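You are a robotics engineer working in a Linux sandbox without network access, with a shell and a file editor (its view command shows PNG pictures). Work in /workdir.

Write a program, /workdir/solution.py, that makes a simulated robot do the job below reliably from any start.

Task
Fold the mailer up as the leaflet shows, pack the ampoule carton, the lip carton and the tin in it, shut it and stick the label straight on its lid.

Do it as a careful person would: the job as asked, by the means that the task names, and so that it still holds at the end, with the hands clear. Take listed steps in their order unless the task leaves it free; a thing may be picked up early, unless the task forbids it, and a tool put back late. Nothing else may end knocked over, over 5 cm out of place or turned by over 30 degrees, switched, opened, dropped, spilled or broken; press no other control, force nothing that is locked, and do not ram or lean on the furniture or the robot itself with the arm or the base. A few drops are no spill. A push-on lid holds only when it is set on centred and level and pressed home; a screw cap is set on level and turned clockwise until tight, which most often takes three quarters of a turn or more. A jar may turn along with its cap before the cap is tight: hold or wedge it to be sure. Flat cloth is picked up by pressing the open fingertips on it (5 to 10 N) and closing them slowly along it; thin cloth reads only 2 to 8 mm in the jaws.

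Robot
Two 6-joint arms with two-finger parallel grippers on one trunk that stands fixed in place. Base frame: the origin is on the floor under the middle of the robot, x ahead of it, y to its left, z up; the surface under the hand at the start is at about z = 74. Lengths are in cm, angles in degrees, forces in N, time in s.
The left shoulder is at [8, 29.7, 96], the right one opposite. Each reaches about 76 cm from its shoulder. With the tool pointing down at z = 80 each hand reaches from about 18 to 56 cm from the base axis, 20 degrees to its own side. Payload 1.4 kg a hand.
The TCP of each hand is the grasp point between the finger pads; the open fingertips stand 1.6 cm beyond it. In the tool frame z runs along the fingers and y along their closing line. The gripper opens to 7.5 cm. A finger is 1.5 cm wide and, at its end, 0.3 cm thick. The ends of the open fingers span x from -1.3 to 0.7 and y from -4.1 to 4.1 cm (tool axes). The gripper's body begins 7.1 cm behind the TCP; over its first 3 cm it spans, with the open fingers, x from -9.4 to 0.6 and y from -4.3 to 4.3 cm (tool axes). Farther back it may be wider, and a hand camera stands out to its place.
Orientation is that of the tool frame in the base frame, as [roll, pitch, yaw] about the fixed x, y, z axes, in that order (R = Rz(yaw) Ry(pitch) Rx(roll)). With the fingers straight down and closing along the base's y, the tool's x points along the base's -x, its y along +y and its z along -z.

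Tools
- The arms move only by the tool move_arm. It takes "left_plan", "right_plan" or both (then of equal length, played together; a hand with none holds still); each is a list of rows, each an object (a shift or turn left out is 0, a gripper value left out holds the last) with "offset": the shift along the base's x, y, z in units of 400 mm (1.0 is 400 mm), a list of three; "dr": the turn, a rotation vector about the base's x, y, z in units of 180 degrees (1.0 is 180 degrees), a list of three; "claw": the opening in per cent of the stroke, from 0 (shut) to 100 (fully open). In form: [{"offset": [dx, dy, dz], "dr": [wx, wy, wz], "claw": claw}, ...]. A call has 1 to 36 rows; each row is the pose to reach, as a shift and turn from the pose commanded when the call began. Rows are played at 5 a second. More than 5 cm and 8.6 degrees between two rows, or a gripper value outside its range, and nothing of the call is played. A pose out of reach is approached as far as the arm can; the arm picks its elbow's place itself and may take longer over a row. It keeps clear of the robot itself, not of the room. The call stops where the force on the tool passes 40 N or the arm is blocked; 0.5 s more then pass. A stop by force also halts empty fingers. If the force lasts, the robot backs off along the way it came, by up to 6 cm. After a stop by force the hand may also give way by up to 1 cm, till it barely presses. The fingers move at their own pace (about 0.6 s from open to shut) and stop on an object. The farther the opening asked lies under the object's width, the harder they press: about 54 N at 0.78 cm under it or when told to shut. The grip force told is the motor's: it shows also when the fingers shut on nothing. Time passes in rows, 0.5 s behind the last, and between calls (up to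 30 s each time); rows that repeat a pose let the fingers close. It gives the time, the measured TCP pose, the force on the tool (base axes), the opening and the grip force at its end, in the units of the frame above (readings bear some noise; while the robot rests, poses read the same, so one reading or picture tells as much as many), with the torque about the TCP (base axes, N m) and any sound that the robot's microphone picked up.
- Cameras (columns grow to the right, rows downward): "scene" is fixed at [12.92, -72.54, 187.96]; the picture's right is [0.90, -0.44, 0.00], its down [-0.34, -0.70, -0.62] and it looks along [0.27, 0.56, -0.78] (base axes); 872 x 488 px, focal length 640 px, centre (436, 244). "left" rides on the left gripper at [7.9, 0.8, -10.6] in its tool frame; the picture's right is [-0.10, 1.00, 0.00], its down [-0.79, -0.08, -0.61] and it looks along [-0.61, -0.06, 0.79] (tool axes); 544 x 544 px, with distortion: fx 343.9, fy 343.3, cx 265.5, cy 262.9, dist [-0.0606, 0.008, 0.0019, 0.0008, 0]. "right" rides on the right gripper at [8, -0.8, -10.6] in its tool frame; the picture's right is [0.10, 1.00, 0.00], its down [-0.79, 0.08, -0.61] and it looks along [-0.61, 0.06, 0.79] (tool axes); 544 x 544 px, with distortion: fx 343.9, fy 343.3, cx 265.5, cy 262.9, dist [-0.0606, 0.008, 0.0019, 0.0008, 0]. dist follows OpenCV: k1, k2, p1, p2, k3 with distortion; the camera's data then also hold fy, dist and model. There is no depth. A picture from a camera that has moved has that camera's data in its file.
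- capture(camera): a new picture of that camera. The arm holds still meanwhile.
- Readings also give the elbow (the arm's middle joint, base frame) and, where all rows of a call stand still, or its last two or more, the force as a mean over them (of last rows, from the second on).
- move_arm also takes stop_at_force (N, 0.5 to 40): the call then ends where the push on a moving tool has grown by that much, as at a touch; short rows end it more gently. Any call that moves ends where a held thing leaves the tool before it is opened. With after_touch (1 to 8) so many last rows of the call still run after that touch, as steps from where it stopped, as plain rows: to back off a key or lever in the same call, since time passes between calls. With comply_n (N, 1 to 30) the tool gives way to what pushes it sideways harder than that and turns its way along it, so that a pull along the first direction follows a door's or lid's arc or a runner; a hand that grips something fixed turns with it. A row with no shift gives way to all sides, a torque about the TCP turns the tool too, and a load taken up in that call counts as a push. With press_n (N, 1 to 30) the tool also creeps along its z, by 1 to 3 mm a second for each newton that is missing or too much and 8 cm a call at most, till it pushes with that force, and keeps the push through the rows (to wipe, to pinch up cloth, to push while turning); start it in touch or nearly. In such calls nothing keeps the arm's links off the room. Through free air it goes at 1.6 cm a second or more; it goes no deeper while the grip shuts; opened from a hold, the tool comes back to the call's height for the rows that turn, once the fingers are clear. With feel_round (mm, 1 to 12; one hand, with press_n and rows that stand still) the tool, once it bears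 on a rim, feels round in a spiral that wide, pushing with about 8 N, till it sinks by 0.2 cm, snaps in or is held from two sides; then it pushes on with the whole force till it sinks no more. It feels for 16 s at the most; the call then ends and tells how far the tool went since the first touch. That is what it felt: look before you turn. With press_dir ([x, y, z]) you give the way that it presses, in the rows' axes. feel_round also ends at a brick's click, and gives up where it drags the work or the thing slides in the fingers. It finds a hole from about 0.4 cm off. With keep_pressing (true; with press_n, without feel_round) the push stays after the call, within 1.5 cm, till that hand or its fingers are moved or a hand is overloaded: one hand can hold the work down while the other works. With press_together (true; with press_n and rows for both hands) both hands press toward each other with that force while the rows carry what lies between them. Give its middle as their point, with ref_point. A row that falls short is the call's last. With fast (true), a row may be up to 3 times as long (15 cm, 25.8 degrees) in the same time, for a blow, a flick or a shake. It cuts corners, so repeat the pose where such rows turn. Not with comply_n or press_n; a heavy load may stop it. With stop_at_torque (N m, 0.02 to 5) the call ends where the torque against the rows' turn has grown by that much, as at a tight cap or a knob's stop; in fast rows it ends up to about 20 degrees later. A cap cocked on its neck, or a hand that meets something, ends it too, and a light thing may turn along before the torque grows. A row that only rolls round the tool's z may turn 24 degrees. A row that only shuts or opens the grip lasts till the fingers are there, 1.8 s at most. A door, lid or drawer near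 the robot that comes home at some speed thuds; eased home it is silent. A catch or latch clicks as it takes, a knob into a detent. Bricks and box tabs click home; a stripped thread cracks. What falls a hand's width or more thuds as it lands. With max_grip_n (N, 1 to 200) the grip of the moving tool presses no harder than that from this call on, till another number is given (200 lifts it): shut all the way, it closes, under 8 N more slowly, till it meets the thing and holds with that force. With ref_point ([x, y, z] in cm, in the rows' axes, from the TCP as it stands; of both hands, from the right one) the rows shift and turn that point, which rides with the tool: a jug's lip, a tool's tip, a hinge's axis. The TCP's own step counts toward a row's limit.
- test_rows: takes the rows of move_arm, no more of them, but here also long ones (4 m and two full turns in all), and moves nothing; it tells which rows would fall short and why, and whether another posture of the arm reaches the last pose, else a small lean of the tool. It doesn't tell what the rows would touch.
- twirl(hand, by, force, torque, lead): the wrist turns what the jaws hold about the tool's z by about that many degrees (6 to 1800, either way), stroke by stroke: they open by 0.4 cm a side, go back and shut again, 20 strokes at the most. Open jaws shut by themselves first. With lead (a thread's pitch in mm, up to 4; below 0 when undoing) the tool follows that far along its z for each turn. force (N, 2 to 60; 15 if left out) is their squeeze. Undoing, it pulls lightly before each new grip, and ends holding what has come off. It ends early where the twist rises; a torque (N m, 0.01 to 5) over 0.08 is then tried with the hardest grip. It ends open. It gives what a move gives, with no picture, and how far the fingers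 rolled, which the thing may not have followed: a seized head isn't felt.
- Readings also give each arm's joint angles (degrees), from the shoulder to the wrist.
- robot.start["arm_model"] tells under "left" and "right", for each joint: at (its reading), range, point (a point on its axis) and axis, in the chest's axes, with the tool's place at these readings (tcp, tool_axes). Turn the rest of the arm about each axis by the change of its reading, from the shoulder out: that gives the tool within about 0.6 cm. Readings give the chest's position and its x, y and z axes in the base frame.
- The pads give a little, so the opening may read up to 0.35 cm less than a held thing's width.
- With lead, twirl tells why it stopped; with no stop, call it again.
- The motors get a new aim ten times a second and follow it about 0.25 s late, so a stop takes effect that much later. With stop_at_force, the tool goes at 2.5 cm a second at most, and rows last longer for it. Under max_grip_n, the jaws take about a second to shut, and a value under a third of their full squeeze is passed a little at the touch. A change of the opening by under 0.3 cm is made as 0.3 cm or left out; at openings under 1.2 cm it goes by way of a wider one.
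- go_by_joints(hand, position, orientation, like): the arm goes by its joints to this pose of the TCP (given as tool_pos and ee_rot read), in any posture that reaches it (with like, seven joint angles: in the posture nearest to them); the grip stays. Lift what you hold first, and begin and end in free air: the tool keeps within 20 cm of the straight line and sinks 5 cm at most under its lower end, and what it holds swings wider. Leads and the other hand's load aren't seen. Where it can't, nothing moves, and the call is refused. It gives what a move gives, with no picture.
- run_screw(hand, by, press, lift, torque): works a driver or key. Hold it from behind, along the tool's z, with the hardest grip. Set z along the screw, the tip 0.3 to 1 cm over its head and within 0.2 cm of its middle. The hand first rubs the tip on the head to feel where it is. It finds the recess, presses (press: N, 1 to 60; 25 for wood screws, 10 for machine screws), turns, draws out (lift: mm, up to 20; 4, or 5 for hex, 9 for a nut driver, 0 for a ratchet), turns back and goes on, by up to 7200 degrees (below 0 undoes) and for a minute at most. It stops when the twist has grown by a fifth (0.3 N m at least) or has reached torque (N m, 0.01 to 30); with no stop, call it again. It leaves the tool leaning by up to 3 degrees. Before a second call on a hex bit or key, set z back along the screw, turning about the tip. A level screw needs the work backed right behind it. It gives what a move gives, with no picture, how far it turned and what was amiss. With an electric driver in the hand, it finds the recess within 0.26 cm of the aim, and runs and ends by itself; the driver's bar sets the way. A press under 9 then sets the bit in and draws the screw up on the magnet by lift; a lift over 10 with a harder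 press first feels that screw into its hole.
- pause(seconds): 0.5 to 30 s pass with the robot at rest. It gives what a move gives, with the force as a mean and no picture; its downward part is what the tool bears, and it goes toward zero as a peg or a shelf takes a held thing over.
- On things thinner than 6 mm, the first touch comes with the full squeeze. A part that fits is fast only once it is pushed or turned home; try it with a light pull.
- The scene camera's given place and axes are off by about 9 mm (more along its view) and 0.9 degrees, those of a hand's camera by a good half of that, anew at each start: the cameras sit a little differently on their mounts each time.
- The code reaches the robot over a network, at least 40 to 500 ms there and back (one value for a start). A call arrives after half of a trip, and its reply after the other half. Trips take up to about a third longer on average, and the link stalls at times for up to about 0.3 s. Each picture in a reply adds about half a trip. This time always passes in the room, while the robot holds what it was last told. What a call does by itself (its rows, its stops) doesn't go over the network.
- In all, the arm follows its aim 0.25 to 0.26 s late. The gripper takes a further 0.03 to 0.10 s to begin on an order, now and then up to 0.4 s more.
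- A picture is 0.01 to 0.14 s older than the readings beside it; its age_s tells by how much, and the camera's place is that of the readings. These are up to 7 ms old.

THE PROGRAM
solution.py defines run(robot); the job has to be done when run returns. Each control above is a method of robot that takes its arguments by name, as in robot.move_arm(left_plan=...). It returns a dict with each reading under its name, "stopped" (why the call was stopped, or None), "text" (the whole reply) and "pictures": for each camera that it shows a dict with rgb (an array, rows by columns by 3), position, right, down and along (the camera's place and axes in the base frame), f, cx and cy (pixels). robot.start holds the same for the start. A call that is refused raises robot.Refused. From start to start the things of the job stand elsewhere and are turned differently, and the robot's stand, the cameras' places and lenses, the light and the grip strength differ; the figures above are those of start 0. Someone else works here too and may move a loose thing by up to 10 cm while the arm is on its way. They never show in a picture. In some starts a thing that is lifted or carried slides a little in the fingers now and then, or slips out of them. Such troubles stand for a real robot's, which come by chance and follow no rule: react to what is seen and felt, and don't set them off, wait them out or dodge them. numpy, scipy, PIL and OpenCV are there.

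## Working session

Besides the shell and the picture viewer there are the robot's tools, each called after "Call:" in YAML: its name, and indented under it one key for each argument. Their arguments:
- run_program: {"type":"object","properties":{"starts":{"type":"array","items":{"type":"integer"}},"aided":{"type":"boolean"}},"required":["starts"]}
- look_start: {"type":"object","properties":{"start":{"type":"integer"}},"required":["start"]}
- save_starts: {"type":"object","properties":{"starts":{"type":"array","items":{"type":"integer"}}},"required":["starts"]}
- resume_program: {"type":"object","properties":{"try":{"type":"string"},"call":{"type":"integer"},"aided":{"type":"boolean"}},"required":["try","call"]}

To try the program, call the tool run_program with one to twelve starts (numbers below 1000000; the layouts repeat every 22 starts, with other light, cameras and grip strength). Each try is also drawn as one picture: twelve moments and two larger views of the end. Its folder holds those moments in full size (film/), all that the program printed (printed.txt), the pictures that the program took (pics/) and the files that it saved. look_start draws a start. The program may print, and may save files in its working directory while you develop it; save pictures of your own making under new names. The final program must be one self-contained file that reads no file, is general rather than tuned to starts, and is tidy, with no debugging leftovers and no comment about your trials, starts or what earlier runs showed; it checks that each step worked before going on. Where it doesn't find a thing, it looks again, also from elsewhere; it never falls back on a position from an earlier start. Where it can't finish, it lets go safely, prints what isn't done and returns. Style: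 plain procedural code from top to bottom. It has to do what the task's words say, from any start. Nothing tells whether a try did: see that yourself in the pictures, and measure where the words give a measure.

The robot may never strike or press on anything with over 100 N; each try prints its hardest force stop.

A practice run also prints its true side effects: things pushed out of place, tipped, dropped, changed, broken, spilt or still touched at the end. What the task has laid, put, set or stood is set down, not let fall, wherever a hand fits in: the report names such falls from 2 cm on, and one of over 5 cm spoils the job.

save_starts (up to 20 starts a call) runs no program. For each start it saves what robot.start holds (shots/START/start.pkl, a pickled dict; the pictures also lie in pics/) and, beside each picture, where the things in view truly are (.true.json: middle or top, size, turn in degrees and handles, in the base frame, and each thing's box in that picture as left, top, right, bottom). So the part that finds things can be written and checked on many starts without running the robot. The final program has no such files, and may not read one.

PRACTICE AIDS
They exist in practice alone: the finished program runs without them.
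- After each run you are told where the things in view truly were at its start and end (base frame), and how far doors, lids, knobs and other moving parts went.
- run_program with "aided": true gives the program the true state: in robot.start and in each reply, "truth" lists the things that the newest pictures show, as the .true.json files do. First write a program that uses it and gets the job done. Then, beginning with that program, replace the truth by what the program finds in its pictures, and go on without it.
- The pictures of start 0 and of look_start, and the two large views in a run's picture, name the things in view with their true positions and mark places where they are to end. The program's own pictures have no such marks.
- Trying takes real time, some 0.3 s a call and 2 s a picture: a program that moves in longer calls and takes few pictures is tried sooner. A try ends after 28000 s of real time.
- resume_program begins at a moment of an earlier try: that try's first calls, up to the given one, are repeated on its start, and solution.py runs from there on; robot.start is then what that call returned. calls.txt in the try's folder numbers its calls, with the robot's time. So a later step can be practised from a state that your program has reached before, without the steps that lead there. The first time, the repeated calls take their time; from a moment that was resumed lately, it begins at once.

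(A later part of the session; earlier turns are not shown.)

```bash
cd /workdir; cat src/40_fold.py
```

```text
# ---------------------------------------------------------------- laying the blank straight

LEFT_EDGE, RIGHT_EDGE = (np.array([(side * FLAP_U, v, 0) for v in (-5, 0, 5)]) for side in (-1, 1))
BEST_X = 38


def work_pose(nearest):
    """The straight pose, no nearer than this, that leaves room round the blank and suits both arms."""
    def cost(pose):
        blank, left, right = (room_at(placed(pose, points)).min() for points in (BLANK_OUTLINE, LEFT_EDGE, RIGHT_EDGE))
        return 3 * max(2 - blank, 0) + 3 * max(5 - left, 0) + 1.5 * max(5 - right, 0) + 0.25 * abs(pose[1]) + 0.5 * abs(pose[0] - BEST_X)
    distances = np.arange(max(nearest, BEST_X - 5), max(nearest, BEST_X) + 1)
    return min((np.array([x, y, -90]) for x, y in product(distances, np.arange(-22, 22, 0.5))), key=cost)


def next_pose(goal):
    """Where the next drag should take the blank: nearer to the goal, clear of the other things, on the table."""
    turn = wrap(goal[2] - S.mailer[2])
    turn /= np.ceil(max(abs(turn), 1) / 40)

    def cost(pose):
        total = 0.2 * length(pose[:2] - goal[:2])
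        for share in (0.35, 0.7, 1):
            points = placed(S.mailer + share * (pose - S.mailer), BLANK_OUTLINE)
            total += max(1.5 - room_at(points).min(), 0) + max(S.edge - 9 - points[:, 0].min(), 0) + max(11 - points[:, 0].min(), 0)
        return total
    shifts = np.arange(-10, 10.1, 1.25)
    return min((np.array([goal[0] + dx, goal[1] + dy, S.mailer[2] + turn]) for dx, dy in product(shifts, shifts)), key=cost)


def drag(target):
    """Both hands press on the card and carry it over the table to the target pose."""
    start = S.mailer.copy()
    poses = [start + share * (target - start) for share in np.linspace(0, 1, 5)]
    spots = list(product(np.linspace(-4.5, 4.5, 4), (1, 3, 8)))
    if S.folds['front wall'] < 5:
        spots += [*product((-15, -12, -8, 8, 12, 15), (-2, 1, 3)), *product((-6, 0, 6), (-9, -3, 15))]
    spots = np.pad(spots, ((0, 0), (0, 1)))
    tracks = np.array([placed(pose, spots) for pose in poses])
    middle = tracks[2].mean(0)
    plans = {}
    for hand in HANDS:
        liked = np.array([min(middle[0] - 2, 42), 0.7 * middle[1] - 9 * OUTWARD[hand], TABLE])
        off_table = np.maximum(S.edge + 3 - tracks[..., 0].min(0), 0)
        track = tracks[:, np.argmin(length(tracks[2] - liked) + 9 * off_table)]

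        def make(lean, forward, yaw):
            R = tool(lean, forward, yaw)
            ahead = about(Z, 90) @ (track[-1] - track[0]) * (OUTWARD[hand], 1, 0)
            pull = 3.8 * ahead / max(length(ahead), 0.5)
            steps = ([(track[0], 9, 0), (track[0], 1.5, 0), (track[0], -0.1, 0), (track[0], -0.1, -8 * Z)]
                     + [(p, -0.1, pull - 8 * Z) for p in track] + [(track[-1], -0.1, -7 * Z), (track[-1], 0, 0), (track[-1], 9, 0)])
            return [at(hand, (0, 0, CARD + dip(R) + z), R, push=push + np.zeros(3), pose=(*p[:2], -90)) for p, z, push in steps]
        other = swept('left', plans['left']) if plans else None
        plans[hand] = make(**choose(hand, make, obstacles(), other, lean=(25, 35, 15), forward=(10, 20, 30, 0), yaw=(0, 20, 40)))
    arrive({hand: ways[0] for hand, ways in plans.items()})
    for part, cm in ((slice(1, 2), 3), (slice(2, -1), 0.9), (slice(-1, None), 3)):
        if not move({hand: ways[part] for hand, ways in plans.items()}, cm, settle=0):
            raise Failed('the hands were stopped while they moved the blank')
    S.mailer = target


def lay_straight(nearest):
    goal = work_pose(nearest)
    for tries in range(9):
        slack = 1 + tries / 6
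        if length(goal[:2] - S.mailer[:2]) < 1.5 * slack and S.mailer[0] > nearest - 0.8 and abs(wrap(goal[2] - S.mailer[2])) < 5 * slack:
            return
        drag(next_pose(goal))
        if not find_mailer(look_from(LOOKOUTS[1:2])):
            raise Failed('the blank was lost from sight')
    raise Failed('the blank could not be laid straight')


# ---------------------------------------------------------------- creasing flaps that lie on the table

def hold_down(hand, places, avoid, sweeps=(), force=25):
    """Presses the mailer on the table with the shut fingers, out of the way of the other hand's waypoints."""
    def make(place, lean, forward, yaw):
        R = tool(lean, forward, yaw, 90 if S.folds['back wall'] > 60 else 0)
        return [at(hand, (*place, z + CARD + dip(R)), R, push=push)
                for z, push in ((9, (0, 0, 0)), (1.8, (0, 0, 0)), (-0.1, (0, 0, 0)), (-0.1, (0, 0, -force)))]
    chosen = choose(hand, make, obstacles(sweeps=sweeps), swept(OTHER[hand], avoid),
                    place=places, lean=(20, 30, 10, 40), forward=(10, 0, 20, -10), yaw=(0, -25, 25, -50, 50))
    arrive({hand: make(**chosen)[0], OTHER[hand]: avoid[0]})
    look(hand)
    ways = make(**chosen)
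    stroke(hand, ways[:2], cm=3, settle=0)
    stroke(hand, ways[2:], cm=0.7)


def let_go(hand):
    here = S.aim[hand]
    stroke(hand, [shifted(here, 0.3 * Z), shifted(here, 8.5 * Z)], cm=2.5, settle=0)


# A flap that lies on the table: a point of its hinge, the way it runs from there and how far.
Flap = namedtuple('Flap', 'hinge runs span')


def round_hinge(flap, angle, radius, behind=0.45, lowest=0.5):
    """The place just behind the flap's outer face at this angle and distance from its hinge."""
    c, s = cos_sin(angle)
    place = flap.hinge + flap.runs * (radius * c + behind * s)
    return place + Z * max(CARD / 2 + radius * s - behind * c, lowest)


def leaning(flap, R, lean):
    return about(np.cross(flap.runs, Z), -lean) @ R


def pry_ways(hand, flap, R, floor=0.0, edge=0.0):
    """The upright finger meets the table beside the flap, pushes on its edge and lifts it by friction."""
    def beside(out, z, inward=0, down=0):
        return at(hand, flap.hinge + flap.runs * (flap.span + 0.3 + out) + z * Z, R, push=-inward * flap.runs - down * Z)
    lift = []
    for angle in np.linspace(0, 48, 4):
        c, s = cos_sin(angle)
        lift.append(at(hand, flap.hinge + flap.runs * (0.3 + edge + flap.span * c) + Z * (floor + 0.3 + flap.span * s), R,
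                       push=-7.5 * (c * flap.runs + 0.3 * s * Z)))
    return SimpleNamespace(over=[beside(1.3, 9), beside(1.3, 3)], touch=[beside(1.3, dip(R)), beside(1.3, dip(R) - 0.1, down=6)],
                           push=[beside(1.3, floor, 2, 4), beside(0, floor, 10, 4), beside(0, floor, 7.5, 3)], lift=lift,
                           leave=[beside(0.5, 0.75 * flap.span + 0.5), beside(1.8, 0.6 * flap.span)])


def joined(parts):
    return [way for ways in vars(parts).values() for way in ways]


def pry(hand, flap, R):
    ways = pry_ways(hand, flap, R)
    stroke(hand, ways.over[1:] + ways.touch, cm=0.8)
    floor = tip_on_mailer(hand)[2]
    stroke(hand, pry_ways(hand, flap, R, floor).push, cm=0.6)
    edge = np.clip((tip_on_mailer(hand) - flap.hinge) @ flap.runs - flap.span - 0.3, -0.8, 0.8)
    log('floor %.2f edge %.2f' % (floor, edge))
    ways = pry_ways(hand, flap, R, floor, edge)
    stroke(hand, ways.lift, cm=1.6, settle=0)
    stroke(hand, ways.leave + ways.over[1:], cm=2)


def scoop_ways(hand, flap, R, leans, radius, top):
    """The leaning finger gets under the raised edge and carries the flap round its hinge to the top angle."""
    def way(angle, distance, push=(0, 0, 0)):
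        tilted = leaning(flap, R, np.interp(angle, (0, 70), leans))
        return at(hand, round_hinge(flap, angle, distance, lowest=dip(tilted) + 0.15), tilted, push=push)
    span = flap.span
    enter = [way(30, span + 3), way(0, span + 1.5), way(0, span - 0.6), way(20, span - 0.9), way(40, span - 1.4)]
    carry = [way(angle, radius) for angle in np.linspace(60, top, 2 + int(top - 60) // 18)]
    if top < 170:
        return SimpleNamespace(enter=enter, carry=carry, leave=[way(top - 25, span), way(top - 40, span + 3)])
    return SimpleNamespace(enter=enter, carry=carry + [way(top + 3, radius, -4 * Z)],
                           leave=[way(150, radius), way(120, radius), way(95, radius + 0.5), way(72, span + 0.5), way(62, span + 4)])


def crease(hand, name, flap, postures, radius, top, hold_places, guesses, pressed=0.0):
    """Lifts a flap off the table and folds it to the top angle, while the other hand holds the blank down."""
    S.unsure = list(guesses)
    cloud = obstacles(without=[name])
    upright = choose(hand, lambda R: joined(pry_ways(hand, flap, R)), cloud, None, R=postures)['R']
    scoop = choose(hand, lambda R, leans: joined(scoop_ways(hand, flap, R, leans, radius, top)), cloud, None,
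                   R=postures, leans=[(45, 45), (35, 40), (25, 35)])
    path = joined(pry_ways(hand, flap, upright)) + joined(scoop_ways(hand, flap, radius=radius, top=top, **scoop))
    hold_down(OTHER[hand], hold_places, path, [{name: angle} for angle in np.arange(90, top + 1, 40)])
    stroke(hand, pry_ways(hand, flap, upright).over, cm=3)
    look(hand, spread=STILL)
    for _ in range(4):
        if edge_height(name) < 1.1:
            pry(hand, flap, upright)
            look(hand, {name: (S.folds[name], 20)})
    if edge_height(name) < 1.1:
        raise Failed(f'the {name} did not come off the table')
    ways = scoop_ways(hand, flap, radius=radius, top=top, **scoop)
    stroke(hand, ways.enter[:1], cm=3, settle=0)
    stroke(hand, ways.enter[1:] + ways.carry, settle=1 + round(5 * pressed))
    stroke(hand, ways.leave, cm=1.8)
    look(hand, guesses)
    let_go(OTHER[hand])


def front_wall_pry_ways(floor=0.0, edge=0.0):
    """The pad of one open finger meets the wall's edge. Rocked on its corner, the finger becomes a ramp under that edge."""
    def way(radius, z, inward=0.0, down=0.0, lean=-3, yaw=12, forward=11, gap=6):
        R = about(Z, -yaw) @ about(X, forward) @ tool(lean, spin=90)
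        place = (5 + 0.55 * (1 - cos_sin(lean)[0]), -FLOOR_V - radius, z + 0.5 * abs(R[2, 0]))
        return at('right', place, R, gap, inward * Y - down * Z, finger=-Y)
    lift = []
    for angle in range(12, 73, 12):
        c, s = cos_sin(angle)
        lift.append(way(edge + WALL * c - 0.1, floor - 0.9 + WALL * s, 7.5 * (1 - angle / 250), -min(angle / 10, 2),
                        38 - angle / 3, -15 + angle / 5, 11 + min(angle / 3, 8), 6 - angle / 20))
    return SimpleNamespace(
        over=[way(8.3, 9), way(8.3, 3)], touch=[way(8.3, 0.1), way(8.3, 0, 0, 6)],
        push=[way(8.3, floor, 2, 4), way(6.9, floor, 9, 4), way(6.9, floor, 7.5, 4)],
        rock=[way(WALL + edge, floor, 7.5, 3, lean, yaw) for lean, yaw in ((18, 12), (38, 12), (38, -15))], lift=lift,
        leave=[way(4.6, 7.5, 0, 0, 15, 0, 10, 2.4), way(7.1, 9, 0, 0, 15, 0, 10, 0)])


def front_wall_fold_ways():
    """The shut fingers carry the raised wall over until it nearly lies on the floor, so that it springs back to upright."""
    def way(angle, radius=5.6, force=0.0):
        c, s = cos_sin(angle)
        place = round_hinge(Flap(np.array([6.5, -FLOOR_V, 0]), -Y, WALL), angle, radius)
        return at('right', place, tool(15, 10, spin=90), push=force * (s * Y + c * Z))
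    return SimpleNamespace(enter=[way(20, 8.5), way(15, 6.5), way(40, 6, 2)],
                           carry=[way(angle, force=angle / 20) for angle in (60, 80, 100, 120, 140, 160, 175)] + [way(175, force=15)],
                           leave=[way(175, force=6), way(150, force=4), way(120, force=2), way(95), way(80), way(70, 8)])


def pry_front_wall():
    stroke('right', front_wall_pry_ways().over[1:] + front_wall_pry_ways().touch, cm=0.8)
    floor = tip_on_mailer('right')[2] - 3 * cos_sin(11)[1]
    stroke('right', front_wall_pry_ways(floor).push, cm=0.6)
    edge = np.clip(3 - tip_on_mailer('right')[1] - FLOOR_V - WALL, -0.8, 0.8)
    log('floor %.2f edge %.2f' % (floor, edge))
    ways = front_wall_pry_ways(floor, edge)
    for way in ways.rock + ways.lift:
        stroke('right', [way], settle=0)
    stroke('right', ways.leave)


def fold_front_wall():
    S.unsure = ['front wall', 'left front ear', 'right front ear']
    lay_straight(S.edge + 15.3)
    hold_down('left', [(-1, 3.8), (0, 3.8), (1, 3.8)], joined(front_wall_pry_ways()) + joined(front_wall_fold_ways()), [{'front wall': 90}], 18)
    stroke('left', [S.aim['left']._replace(push=S.aim['left'].push - 4 * X)])
    for tries in range(5):
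        if S.folds['front wall'] < 15 and abs(wrap(S.mailer[2] + 90)) < 15:
            stroke('right', front_wall_pry_ways().over[:1], cm=3)
            look('right')
            pry_front_wall()
            look('right', {'front wall': (S.folds['front wall'], 15, 33)})
    if S.folds['front wall'] < 15:
        raise Failed('the front wall did not come off the table')
    ways = front_wall_fold_ways()
    stroke('right', ways.enter)
    for way in ways.carry:
        stroke('right', [way])
    stroke('right', ways.leave)
    look('right', {'front wall': (60, 88), 'left front ear': (-38,), 'right front ear': (0, -38)})
    let_go('left')


def lift_side_flap(hand):
    flap = Flap(np.array([17.5, 0, 0]), X, FLAP_U - 17.5)
    crease(hand, hand + ' inner wall', flap, [tool(0, forward, yaw) for yaw in (0, 15) for forward in (5, 12, 18)], 5, 85,
           [(3, 0), (5, 0), (1, 0)], {hand + ' outer wall': (8,), hand + ' wall top': (12,), hand + ' inner wall': (0, 15)})


def fold_back_ear(hand):
    flap = Flap(np.array([EAR_U, 8.5, 0]), X, 5.1)
    crease(hand, hand + ' back ear', flap, [tool(0, forward, yaw) for yaw in (0, 15, 25) for forward in (8, 15, 22)], 3.5, 172,
           [(3, 4), (5, 3.5)], {hand + ' back ear': (20, 55, 96)}, pressed=1.5)


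# ---------------------------------------------------------------- folding flaps that stand

def lead_round(hand, ways):
    """Goes through waypoints whose push is a mere direction, with the force that the crease is felt to need.

    The hand that holds the mailer pushes against it.
    """
    holder, force = S.aim[OTHER[hand]], 0.0
    for way in ways:
        push = force * way.push
        together({hand: [way._replace(push=push)], OTHER[hand]: [holder._replace(push=holder.push - 0.8 * push * (1, 1, 0))]}, 1.5)
        force = np.clip(felt(hand) @ way.push, 0, 11)


def pinch_fold_ways(hand, hinge, runs, toward, R, radius, start, flat=True):
    """One open finger leads a standing flap round its hinge; both may then press it flat on the panel it hangs on."""
    def way(angle, push=0.0, behind=0.5, room=1.0):
        c, s = cos_sin(angle)
        height = radius * s - behind * c
        gap = height + room if angle > 95 else radius + room
        return at(hand, hinge + runs * (radius * c + behind * s) + toward * height, R, gap, push * (toward * c - runs * s), toward)

    def off(near):
        return shifted(near, -6.5 * near.R[:, 2])
    first = min(start, 20) - 20
    parts = SimpleNamespace(enter=[off(way(first)), way(first)], carry=[way(angle, 1) for angle in (*np.linspace(first + 30, 90, 7), 105, 120)])
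    if flat:
        parts.carry.append(way(135, 1))
        parts.close = [way(145, room=0.15)]
        parts.shut = [at(hand, hinge - 0.75 * radius * runs + 0.15 * toward, R)]
        parts.leave = [way(150, room=0.3), way(130), way(110), way(90, behind=1.0), off(way(90, behind=1.0))]
    else:
        parts.close = [way(100)]
        parts.leave = [way(80), way(55, behind=1.0), off(way(55, behind=1.0))]
    return parts


def pinch_fold(hand, ways, pressed=0.0):
    holder = S.aim[OTHER[hand]]
    stroke(hand, ways.enter, cm=2.5, settle=0)
    lead_round(hand, ways.carry)
    together({hand: ways.close, OTHER[hand]: [holder]})
    if pressed:
        stroke(hand, ways.shut, settle=round(5 * pressed), max_grip_n=40)


def pinch(hand, name, force=200):
    grip(hand, 0, force, wait=0.2)
    if reading(hand).gap < 0.1:
        raise Failed(f'the {hand} hand missed the {name}')


def hold_front_wall(hand, avoid):
    """Takes the front wall from above, sets it a little short of upright and presses it on the table."""
    def make(u, lean):
        R = about(X, 4) @ tool(lean, spin=90)
        return [at(hand, (u, -FLOOR_V - 0.25, z), R, gap, (0, 0, -down))
                for z, gap, down in ((10, 4, 0), (7, 4, 0), (4.5, 3, 0), (4.5, 0, 0), (4.5, 0, 14))]
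    chosen = choose(hand, make, obstacles(without=['front wall']), swept(OTHER[hand], avoid), u=(3.5, 5, 6.2), lean=(15, 25, 35))
    arrive({hand: make(**chosen)[0], OTHER[hand]: avoid[0]})
    look(hand)
    ways = make(**chosen)
    stroke(hand, ways[:3], cm=2.5)
    pinch(hand, 'front wall')
    stroke(hand, ways[4:])


def release(hand, gap=3, back=7):
    stroke(hand, [shifted(S.aim[hand], 0)], settle=0)
    grip(hand, gap)
    stroke(hand, [shifted(S.aim[hand], back * Z)], cm=2.5, settle=0)


def fold_front_ear(hand):
    name = hand + ' front ear'
    S.unsure = [name, 'front wall']

    def make(lean, forward):
        hinge = np.array([EAR_U + 0.3, -FLOOR_V - 0.15, 2.6])
        return pinch_fold_ways(hand, hinge, X, Y, tool(lean, forward, spin=90), 3.6, S.folds[name])
    chosen = choose(hand, lambda **choice: joined(make(**choice)), obstacles(without=[name, 'front wall']), None,
                    lean=(28, 20, 12), forward=(6, 0))
    hold_front_wall(OTHER[hand], joined(make(**chosen)))
    look(hand)
    ways = make(**chosen)
    pinch_fold(hand, ways, pressed=1.0)
    stroke(hand, ways.leave, max_grip_n=200)
    look(hand, {name: (-30, 10, 50, 92)})
    release(OTHER[hand])
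```

```bash
cd /workdir; cat src/45_walls.py src/50_pack.py src/55_lid.py
```

```text
# ---------------------------------------------------------------- the back wall and the double side walls

def back_wall_ways(hand, start, end, forward):
    """The fingers take the standing back ear from above and turn with it round the back wall's hinge."""
    def way(angle, gap=0.0, back_off=0.0):
        R = tool(0, forward + angle - start)
        pinch = np.array([EAR_U + 0.2, FLOOR_V, CARD / 2]) + about(X, angle) @ (0, 4.9, 2.9)
        return at(hand, pinch + (1.2 - back_off) * R[:, 2], R, gap)
    return SimpleNamespace(take=[way(start, 4, 7), way(start, 4, 4), way(start, 4)],
                           carry=[way(angle) for angle in np.linspace(start, end, 9)],
                           back=[way(angle) for angle in np.linspace(end, 0.5 * (end - 5), 4)],
                           leave=[way(0.5 * (end - 5), 4), way(0.5 * (end - 5), 4, 7)])


def raise_back_wall(hand):
    """Raises the back wall in two goes, as the wrist cannot turn far enough in one, and keeps hold of it."""
    path = joined(back_wall_ways(hand, S.folds['back wall'], 64, -2)) + joined(back_wall_ways(hand, 27, 86, -2))
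    hold_down(OTHER[hand], [(3, -1), (5, -1), (1, -1)], path, [{'back wall': angle} for angle in (30, 60, 75, 88)], force=8)
    for end in (64, 86)[int(S.folds['back wall'] > 18):]:
        stroke(hand, back_wall_ways(hand, S.folds['back wall'], end, -2).take[:1], cm=2.5)
        look(hand, {'back wall': (S.folds['back wall'],)})
        ways = back_wall_ways(hand, S.folds['back wall'], end, -2)
        stroke(hand, ways.take, cm=2)
        pinch(hand, 'back ear', 40)
        stroke(hand, ways.carry, degrees=5)
        if end < 80:
            stroke(hand, ways.back)
            grip(hand, 4)
            stroke(hand, ways.leave, cm=2.5)
        S.folds['back wall'] = end if end > 80 else 27
    let_go(OTHER[hand])


def roll_ways(hand, forward):
    """The shut fingers raise the side flap; then one holds the outer wall while the other leads the inner wall down."""
    flap = Flap(np.array([FLOOR_U, -0.7, 0]), X, FLAP_U - FLOOR_U)

    def behind(angle, radius, lean, gap):
        R = tool(lean, forward)
        return at(hand, round_hinge(flap, angle, radius, lowest=1.0), R, gap, finger=Z)

    def astride(outer, inner):
        across = np.array(inner) - outer
        R = tool(np.degrees(np.arctan2(across[1], -across[0])), forward)
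        return at(hand, ((outer[0] + inner[0]) / 2, flap.hinge[1], (outer[1] + inner[1]) / 2), R, length(across))
    return SimpleNamespace(
        enter=[behind(25, 18, 45, 0), behind(0, 16, 45, 0), behind(0, 12, 45, 0)],
        carry=[behind(20, 11.3, 50, 0), behind(40, 10.8, 58, 2.5), behind(55, 10.6, 62, 5), behind(72, 10.6, 62, 7.3),
               behind(88, 10.6, 62, 7.3), astride((10.5, 3.6), (7.2, 10.2))],
        roll=[astride((10.45, 3.6), (6.1, 8.8)), astride((10.45, 3.6), (5.7, 7.1)), astride((10.45, 3.6), (6, 5.4)),
              astride((10.45, 3.4), (6.8, 3.7))])


def roll_side(hand):
    parts = [f'{hand} {name}' for name in ('outer wall', 'wall top', 'inner wall', 'front ear', 'back ear')]
    S.unsure = ['back wall', *parts]
    chosen = choose(hand, lambda forward: joined(roll_ways(hand, forward)), obstacles(without=parts), standing(OTHER[hand]),
                    forward=(28, 24, 20, 15))
    travel(hand, roll_ways(hand, **chosen).enter[0])
    look(hand, {name: (S.folds[name],) for name in ('back wall', *parts[3:])})
    ways = roll_ways(hand, **chosen)
    stroke(hand, ways.enter, cm=1.8)
    stroke(hand, ways.carry + ways.roll)
    seat_tabs(hand, tool(0, chosen['forward']))
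    S.folds.update(zip(parts, (90, 84, 96, 92, 92)))
    S.latched.append(hand)


def seat_tabs(hand, R):
    """A firm pinch brings the tabs over the floor's slots; a light one slides down the wall and draws them in."""
    def way(z, gap, down=0):
        return at(hand, (FLOOR_U + 0.1 - max(gap, 0.9) / 2, 0, z), R, gap, (0, 0, -down))
    clicks = S.clicks
    for squeeze in (9, 7, 12, 9):
        stroke(hand, [way(1.4, 3.4), way(1.4, 3.4, 3), way(1.4, 0, 5)], cm=0.8, settle=2)
        stroke(hand, [way(1.3, 1.5), way(3.3, 1.5)])
        grip(hand, 0, force=squeeze, wait=1)
        for down in range(11, 32, 3):
            stroke(hand, [way(3.3, 0, down)])
            if S.clicks >= clicks + 2 or tip_on_mailer(hand)[2] < 1.7:
                break
        stroke(hand, [way(tip_on_mailer(hand)[2] + 0.3, 0, 9)], max_grip_n=200)
        if S.clicks > clicks:
            return
    raise Failed(f'the tabs of the {hand} wall did not click home')


def roll_left_side():
    """The right hand holds the back wall up by its ear until the left side wall holds it."""
    S.unsure = ['back wall', 'right back ear']
    raise_back_wall('right')
    stroke('right', [S.aim['right']._replace(push=-9 * Z)])
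    roll_side('left')
    stroke('right', [shifted(S.aim['right'], 0)])
    grip('right', 3)
    here = S.aim['right']
    stroke('right', [shifted(here, 3 * Z - 4 * here.R[:, 2]), shifted(here, 8 * Z - 6 * here.R[:, 2])], cm=2)
    release('left')
    look('right', {'back wall': (85,), 'right back ear': (92,)})


def take_side_wall(hand):
    """Pinches a finished side wall from above and presses it on the table."""
    def make(forward, lean):
        return [at(hand, (FLOOR_U - 0.35, -0.5, z), tool(lean, forward), gap, (0, 0, -down))
                for z, gap, down in ((10.5, 3.4, 0), (7.5, 3.4, 0), (2.8, 3.4, 0), (2.8, 0, 9))]
    walls = [f'{hand} {name}' for name in ('outer wall', 'wall top', 'inner wall', 'front ear', 'back ear')]
    chosen = choose(hand, make, obstacles(without=walls), standing(OTHER[hand]), forward=(28, 24, 20, 34), lean=(0, 5))
    travel(hand, make(**chosen)[0])
    look(hand)
    ways = make(**chosen)
    stroke(hand, ways[:3], cm=2)
    pinch(hand, 'side wall')
    stroke(hand, ways[3:])


def slide_box(hand, target):
    take_side_wall(hand)
    held, turn = S.aim[hand], about(Z, wrap(target[2] - S.mailer[2]))
    stroke(hand, [held._replace(push=-2 * Z),
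                  Way(placed(target, (held.p - placed(S.mailer, np.zeros(3))) @ about(Z, S.mailer[2])), turn @ held.R, -2 * Z, 0)])
    S.mailer = target
    release(hand)
    look(hand)


def room_for_right_side():
    """The pose nearest to the present one at which the right hand passes the feeder when it works on the side flap."""
    reach = np.array([(u, v, 0) for u, v in product((26, 31, 36), (-5, 0, 5, 9))])
    left = np.array([(-FLOOR_U - 3, v, 0) for v in (-5, 0, 5)])

    def cost(pose):
        return (3 * max(4 - room_at(placed(pose, reach)).min(), 0) + 3 * max(2 - room_at(placed(pose, left)).min(), 0)
                + 0.2 * abs(pose[1]) + 0.8 * abs(pose[0] - BEST_X) + 3 * max(S.edge + 5 - pose[0], 0))
    return min((np.array([x, y, -90]) for x, y in product(np.arange(BEST_X - 4, BEST_X + 8), np.arange(-10, 25))), key=cost)


def roll_right_side():
    take_side_wall('left')
    roll_side('right')
    release('left')
    release('right')
    look('right')


# ---------------------------------------------------------------- packing

STACK_V = 1.0


def on_thing(hand, pose, bottom, hold, tilt, gap, up=0.0, down=0.0):
    """A waypoint with the fingers across a thing's width. The hold is the hand's lean and its place along the thing."""
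    R = about(X, tilt) @ tool(hold[0], spin=90)
    place = (hold[1], -0.6 * up * np.tan(np.radians(tilt)), bottom + 0.3 + dip(R) + 2.4 * abs(R[2, 1]) + up)
    return at(hand, place, R, gap, (0, 0, -down), pose=pose)


def taking_ways(hand, name, hold, turn, tilt):
    wide = min(GOODS[name][1] + 1.8, FULL_GAP)
    return [on_thing(hand, S.goods[name] + (0, 0, turn), TRAY_FLOOR, hold, tilt, gap, up)
            for gap, up in ((wide, 7), (wide, 2.2), (wide, 0), (0, 0), (0, 9))]


def laying_ways(hand, name, level, hold, turn, tilt):
    width = GOODS[name][1]
    pose = np.array([*placed(S.mailer, (0, STACK_V, 0))[:2], S.mailer[2] + turn])
    return [on_thing(hand, pose, level, hold, tilt, gap, up, down) for gap, up, down in
            ((width, 9.5 - level, 0), (width, 1.2, 0), (width, -0.15, 2), (width + 0.8, 0, 0), (width + 0.8, 9.5 - level, 0))]


def plan_packing(hand, name, level):
    """The hold, and the turn and tilt for taking and for laying, that are the least trouble."""
    long, wide = GOODS[name][:2]
    turns = range(0, 360, 30) if long == wide else (0, 180)
    turns_in_box = (0, -10, 10, 180, 170, 190) if long > 2 * FLOOR_V - 1 else (90, 270, 0, 180)
    cloud, other = obstacles(without=['clutter']), standing(OTHER[hand])
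    options = []
    for hold in product((25, 35, 45, 15, 0), {0, 0.33 * (long - wide)}):
        take = min((trouble(hand, taking_ways(hand, name, hold, turn, tilt), cloud, other) + 0.6 * abs(tilt), turn, tilt)
                   for turn, tilt in product(turns, (0, 7, -7)))
        lay = min((trouble(hand, laying_ways(hand, name, level, hold, turn, tilt), cloud, other)
                   + 0.2 * abs(tilt) + 0.1 * abs(wrap(turn, 90)), turn, tilt) for turn, tilt in product(turns_in_box, (0, 6, -6, 12, -12)))
        options.append((take[0] + lay[0] + 0.5 * hold[1] + 0.02 * abs(hold[0] - 25), hold, take[1:], lay[1:]))
    log(name, min(options))
    return min(options)[1:]


def pack(name, level):
    hand = 'left'
    long, wide = GOODS[name][:2]
    hold, take, lay = plan_packing(hand, name, level)
    travel(hand, taking_ways(hand, name, hold, *take)[0])
    look(hand)
    ways = taking_ways(hand, name, hold, *take)
    stroke(hand, ways[:2], cm=2.5, settle=0)
    stroke(hand, ways[2:3], cm=0.8)
    grip(hand, 0, force=18, wait=0.6)
    stroke(hand, ways[4:], cm=2, carrying=True)
    local = np.outer(np.linspace(-1, 1, 3) * (long - wide) / 2 - hold[1], about(Y, hold[0])[:, 0])
    S.load[hand] = np.c_[local, np.full(3, wide / 2)]
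    travel(hand, laying_ways(hand, name, level, hold, *lay)[0]._replace(gap=0), carrying=True)
    S.load[hand] = NO_LOAD
    look(hand)
    ways = laying_ways(hand, name, level, hold, *lay)
    stroke(hand, [way._replace(gap=0) for way in ways[:2]], cm=2, carrying=True)
    stroke(hand, [ways[2]._replace(gap=0)], cm=0.5, settle=2)
    grip(hand, ways[3].gap)
    stroke(hand, ways[3:], cm=2)
    look(hand)


def pack_goods():
    level = CARD
    for name, size in GOODS.items():
        pack(name, level)
        level += size[2]


# ---------------------------------------------------------------- the lid

LID_HINGE = np.array([0, FLOOR_V + 0.1, WALL + CARD / 2])
LID = TUCK_V - LID_V


def on_lid(hand, angle, place, R, gap=0.0, down=0.0, finger=None):
    """A waypoint that is given for the upright lid and has turned forward with it by this angle."""
    turn = about(X, angle)
    return at(hand, LID_HINGE + turn @ place, turn @ R, gap, (0, 0, -down), None if finger is None else turn @ finger)


def hold_lid(hand, avoid):
    """Takes the upright lid from the side, across its flat wing."""
    def make(lean, s):
        R = tool(lean, spin=90)
        return [on_lid(hand, 0, (7.2, 0, s) - back * R[:, 2], R, gap) for back, gap in ((9.5, 4.5), (0, 4.5), (0, 0))]
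    chosen = choose(hand, make, obstacles(without=['lid', hand + ' wing']), swept(OTHER[hand], avoid), lean=(62, 55, 68), s=(6, 5))
    arrive({hand: make(**chosen)[0], OTHER[hand]: avoid[0]})
    look(hand)
    stroke(hand, make(**chosen)[:2], cm=2.5)
    grip(hand, 0)


def let_lid_go(hand):
    grip(hand, 3.5)
    stroke(hand, [shifted(S.aim[hand], -9.5 * S.aim[hand].R[:, 2])], cm=2.5, settle=0)


def tuck_flap_ways(hand):
    """The tuck flap is creased only so far that it still springs against the front wall, which keeps the lid shut."""
    def make(lean, u):
        return pinch_fold_ways(hand, LID_HINGE + (u, 0, LID), Z, -Y, tool(lean, spin=90), 5.1, S.folds.get('tuck flap', 0), flat=False)
    chosen = choose(hand, lambda **choice: joined(make(**choice)), obstacles(without=['tuck flap', 'lid', hand + ' wing']), None,
                    lean=(52, 60, 45), u=(1, 3))
    return lambda: make(**chosen)


def wing_ways(hand):
    def make(lean, s):
        return pinch_fold_ways(hand, LID_HINGE + (WING_U + 0.2, 0, s), X, -Y, tool(lean, spin=90), 3.7, S.folds.get(hand + ' wing', 0))
    chosen = choose(hand, lambda **choice: joined(make(**choice)), obstacles(without=[hand + ' wing', 'lid']), None,
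                    lean=(60, 56, 64), s=(5.2, 4.6))
    return lambda: make(**chosen)


def fold_standing(hand, make, pressed):
    """Gives back the waypoints that let the flap go."""
    travel(hand, make().enter[0])
    look(hand)
    ways = make()
    pinch_fold(hand, ways, pressed)
    return ways.leave


def fold_lid_flaps():
    """The right hand keeps hold of its wing, so as to steady the lid."""
    tuck = tuck_flap_ways('right')
    hold_lid('left', joined(tuck()))
    stroke('right', fold_standing('right', tuck, 0))
    expect(tuck_flap=63)
    look('right')
    leave = fold_standing('right', wing_ways('right'), 0.4)
    expect(right_wing=172)
    let_lid_go('left')
    stroke('left', fold_standing('left', wing_ways('left'), 0.8), max_grip_n=200)
    expect(left_wing=95)
    look('left')
    return leave


def shutting_ways(hand, lean, u):
    """The open fingers sit over the lid's front corner and carry it down; one then presses the lid home."""
    def astride(angle, up=0.0, behind=0.0, force=0.0):
        R = about(X, -min(angle + 8, 28)) @ tool(np.interp(angle, (0, 30), (lean, 20)), spin=90)
        gap = 3.9 / abs(R[1, 1])
        down = 1.3 + gap * abs(R[2, 1]) - 0.5 * abs(R[2, 0])
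        return on_lid(hand, angle, (u, CARD / 2 + behind, LID - down + up), R, gap + behind, force, Y)

    def on_top(angle, force, up=0.0):
        return on_lid(hand, angle, (u, CARD / 2 + 0.2 + up, 7.4), about(X, -7 - angle) @ tool(20, spin=90), 4.4, force, Y)
    return SimpleNamespace(
        enter=[astride(0, 6, 1.5), astride(0, 3.5, 1.5), astride(0, 2, 1.5, 3), astride(0, 0.6, 1.5, 4), astride(0, 0.2, 0, 4)],
        carry=[astride(angle, force=np.interp(angle, (15, 35), (5, 2.5))) for angle in (5, 15, 25, 35, 45, 52, 58, 63, 68)],
        press=[on_top(70, 7), on_top(76, 8), on_top(83, 8), on_top(90, 10), on_top(90, 16)],
        leave=[on_top(90, 6), on_top(90, 0), on_top(90, 0, 1.5), on_top(90, 0, 8)])


def shut_lid(hand, leave):
    chosen = choose(hand, lambda **choice: joined(shutting_ways(hand, **choice)),
                    obstacles(without=['lid', 'tuck flap', 'left wing', 'right wing', 'front wall']), None, lean=(35, 25, 45), u=(2, 4))
    travel(hand, shutting_ways(hand, **chosen).enter[0])
    look(hand)
    ways = shutting_ways(hand, **chosen)
    for way in ways.enter[:3]: stroke(hand, [way])
    stroke(OTHER[hand], leave, max_grip_n=200)
    expect(right_wing=100)
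    for way in ways.enter[3:] + ways.carry + ways.press + ways.leave: stroke(hand, [way])
    expect(lid=90, tuck_flap=90)
    look(hand)
```

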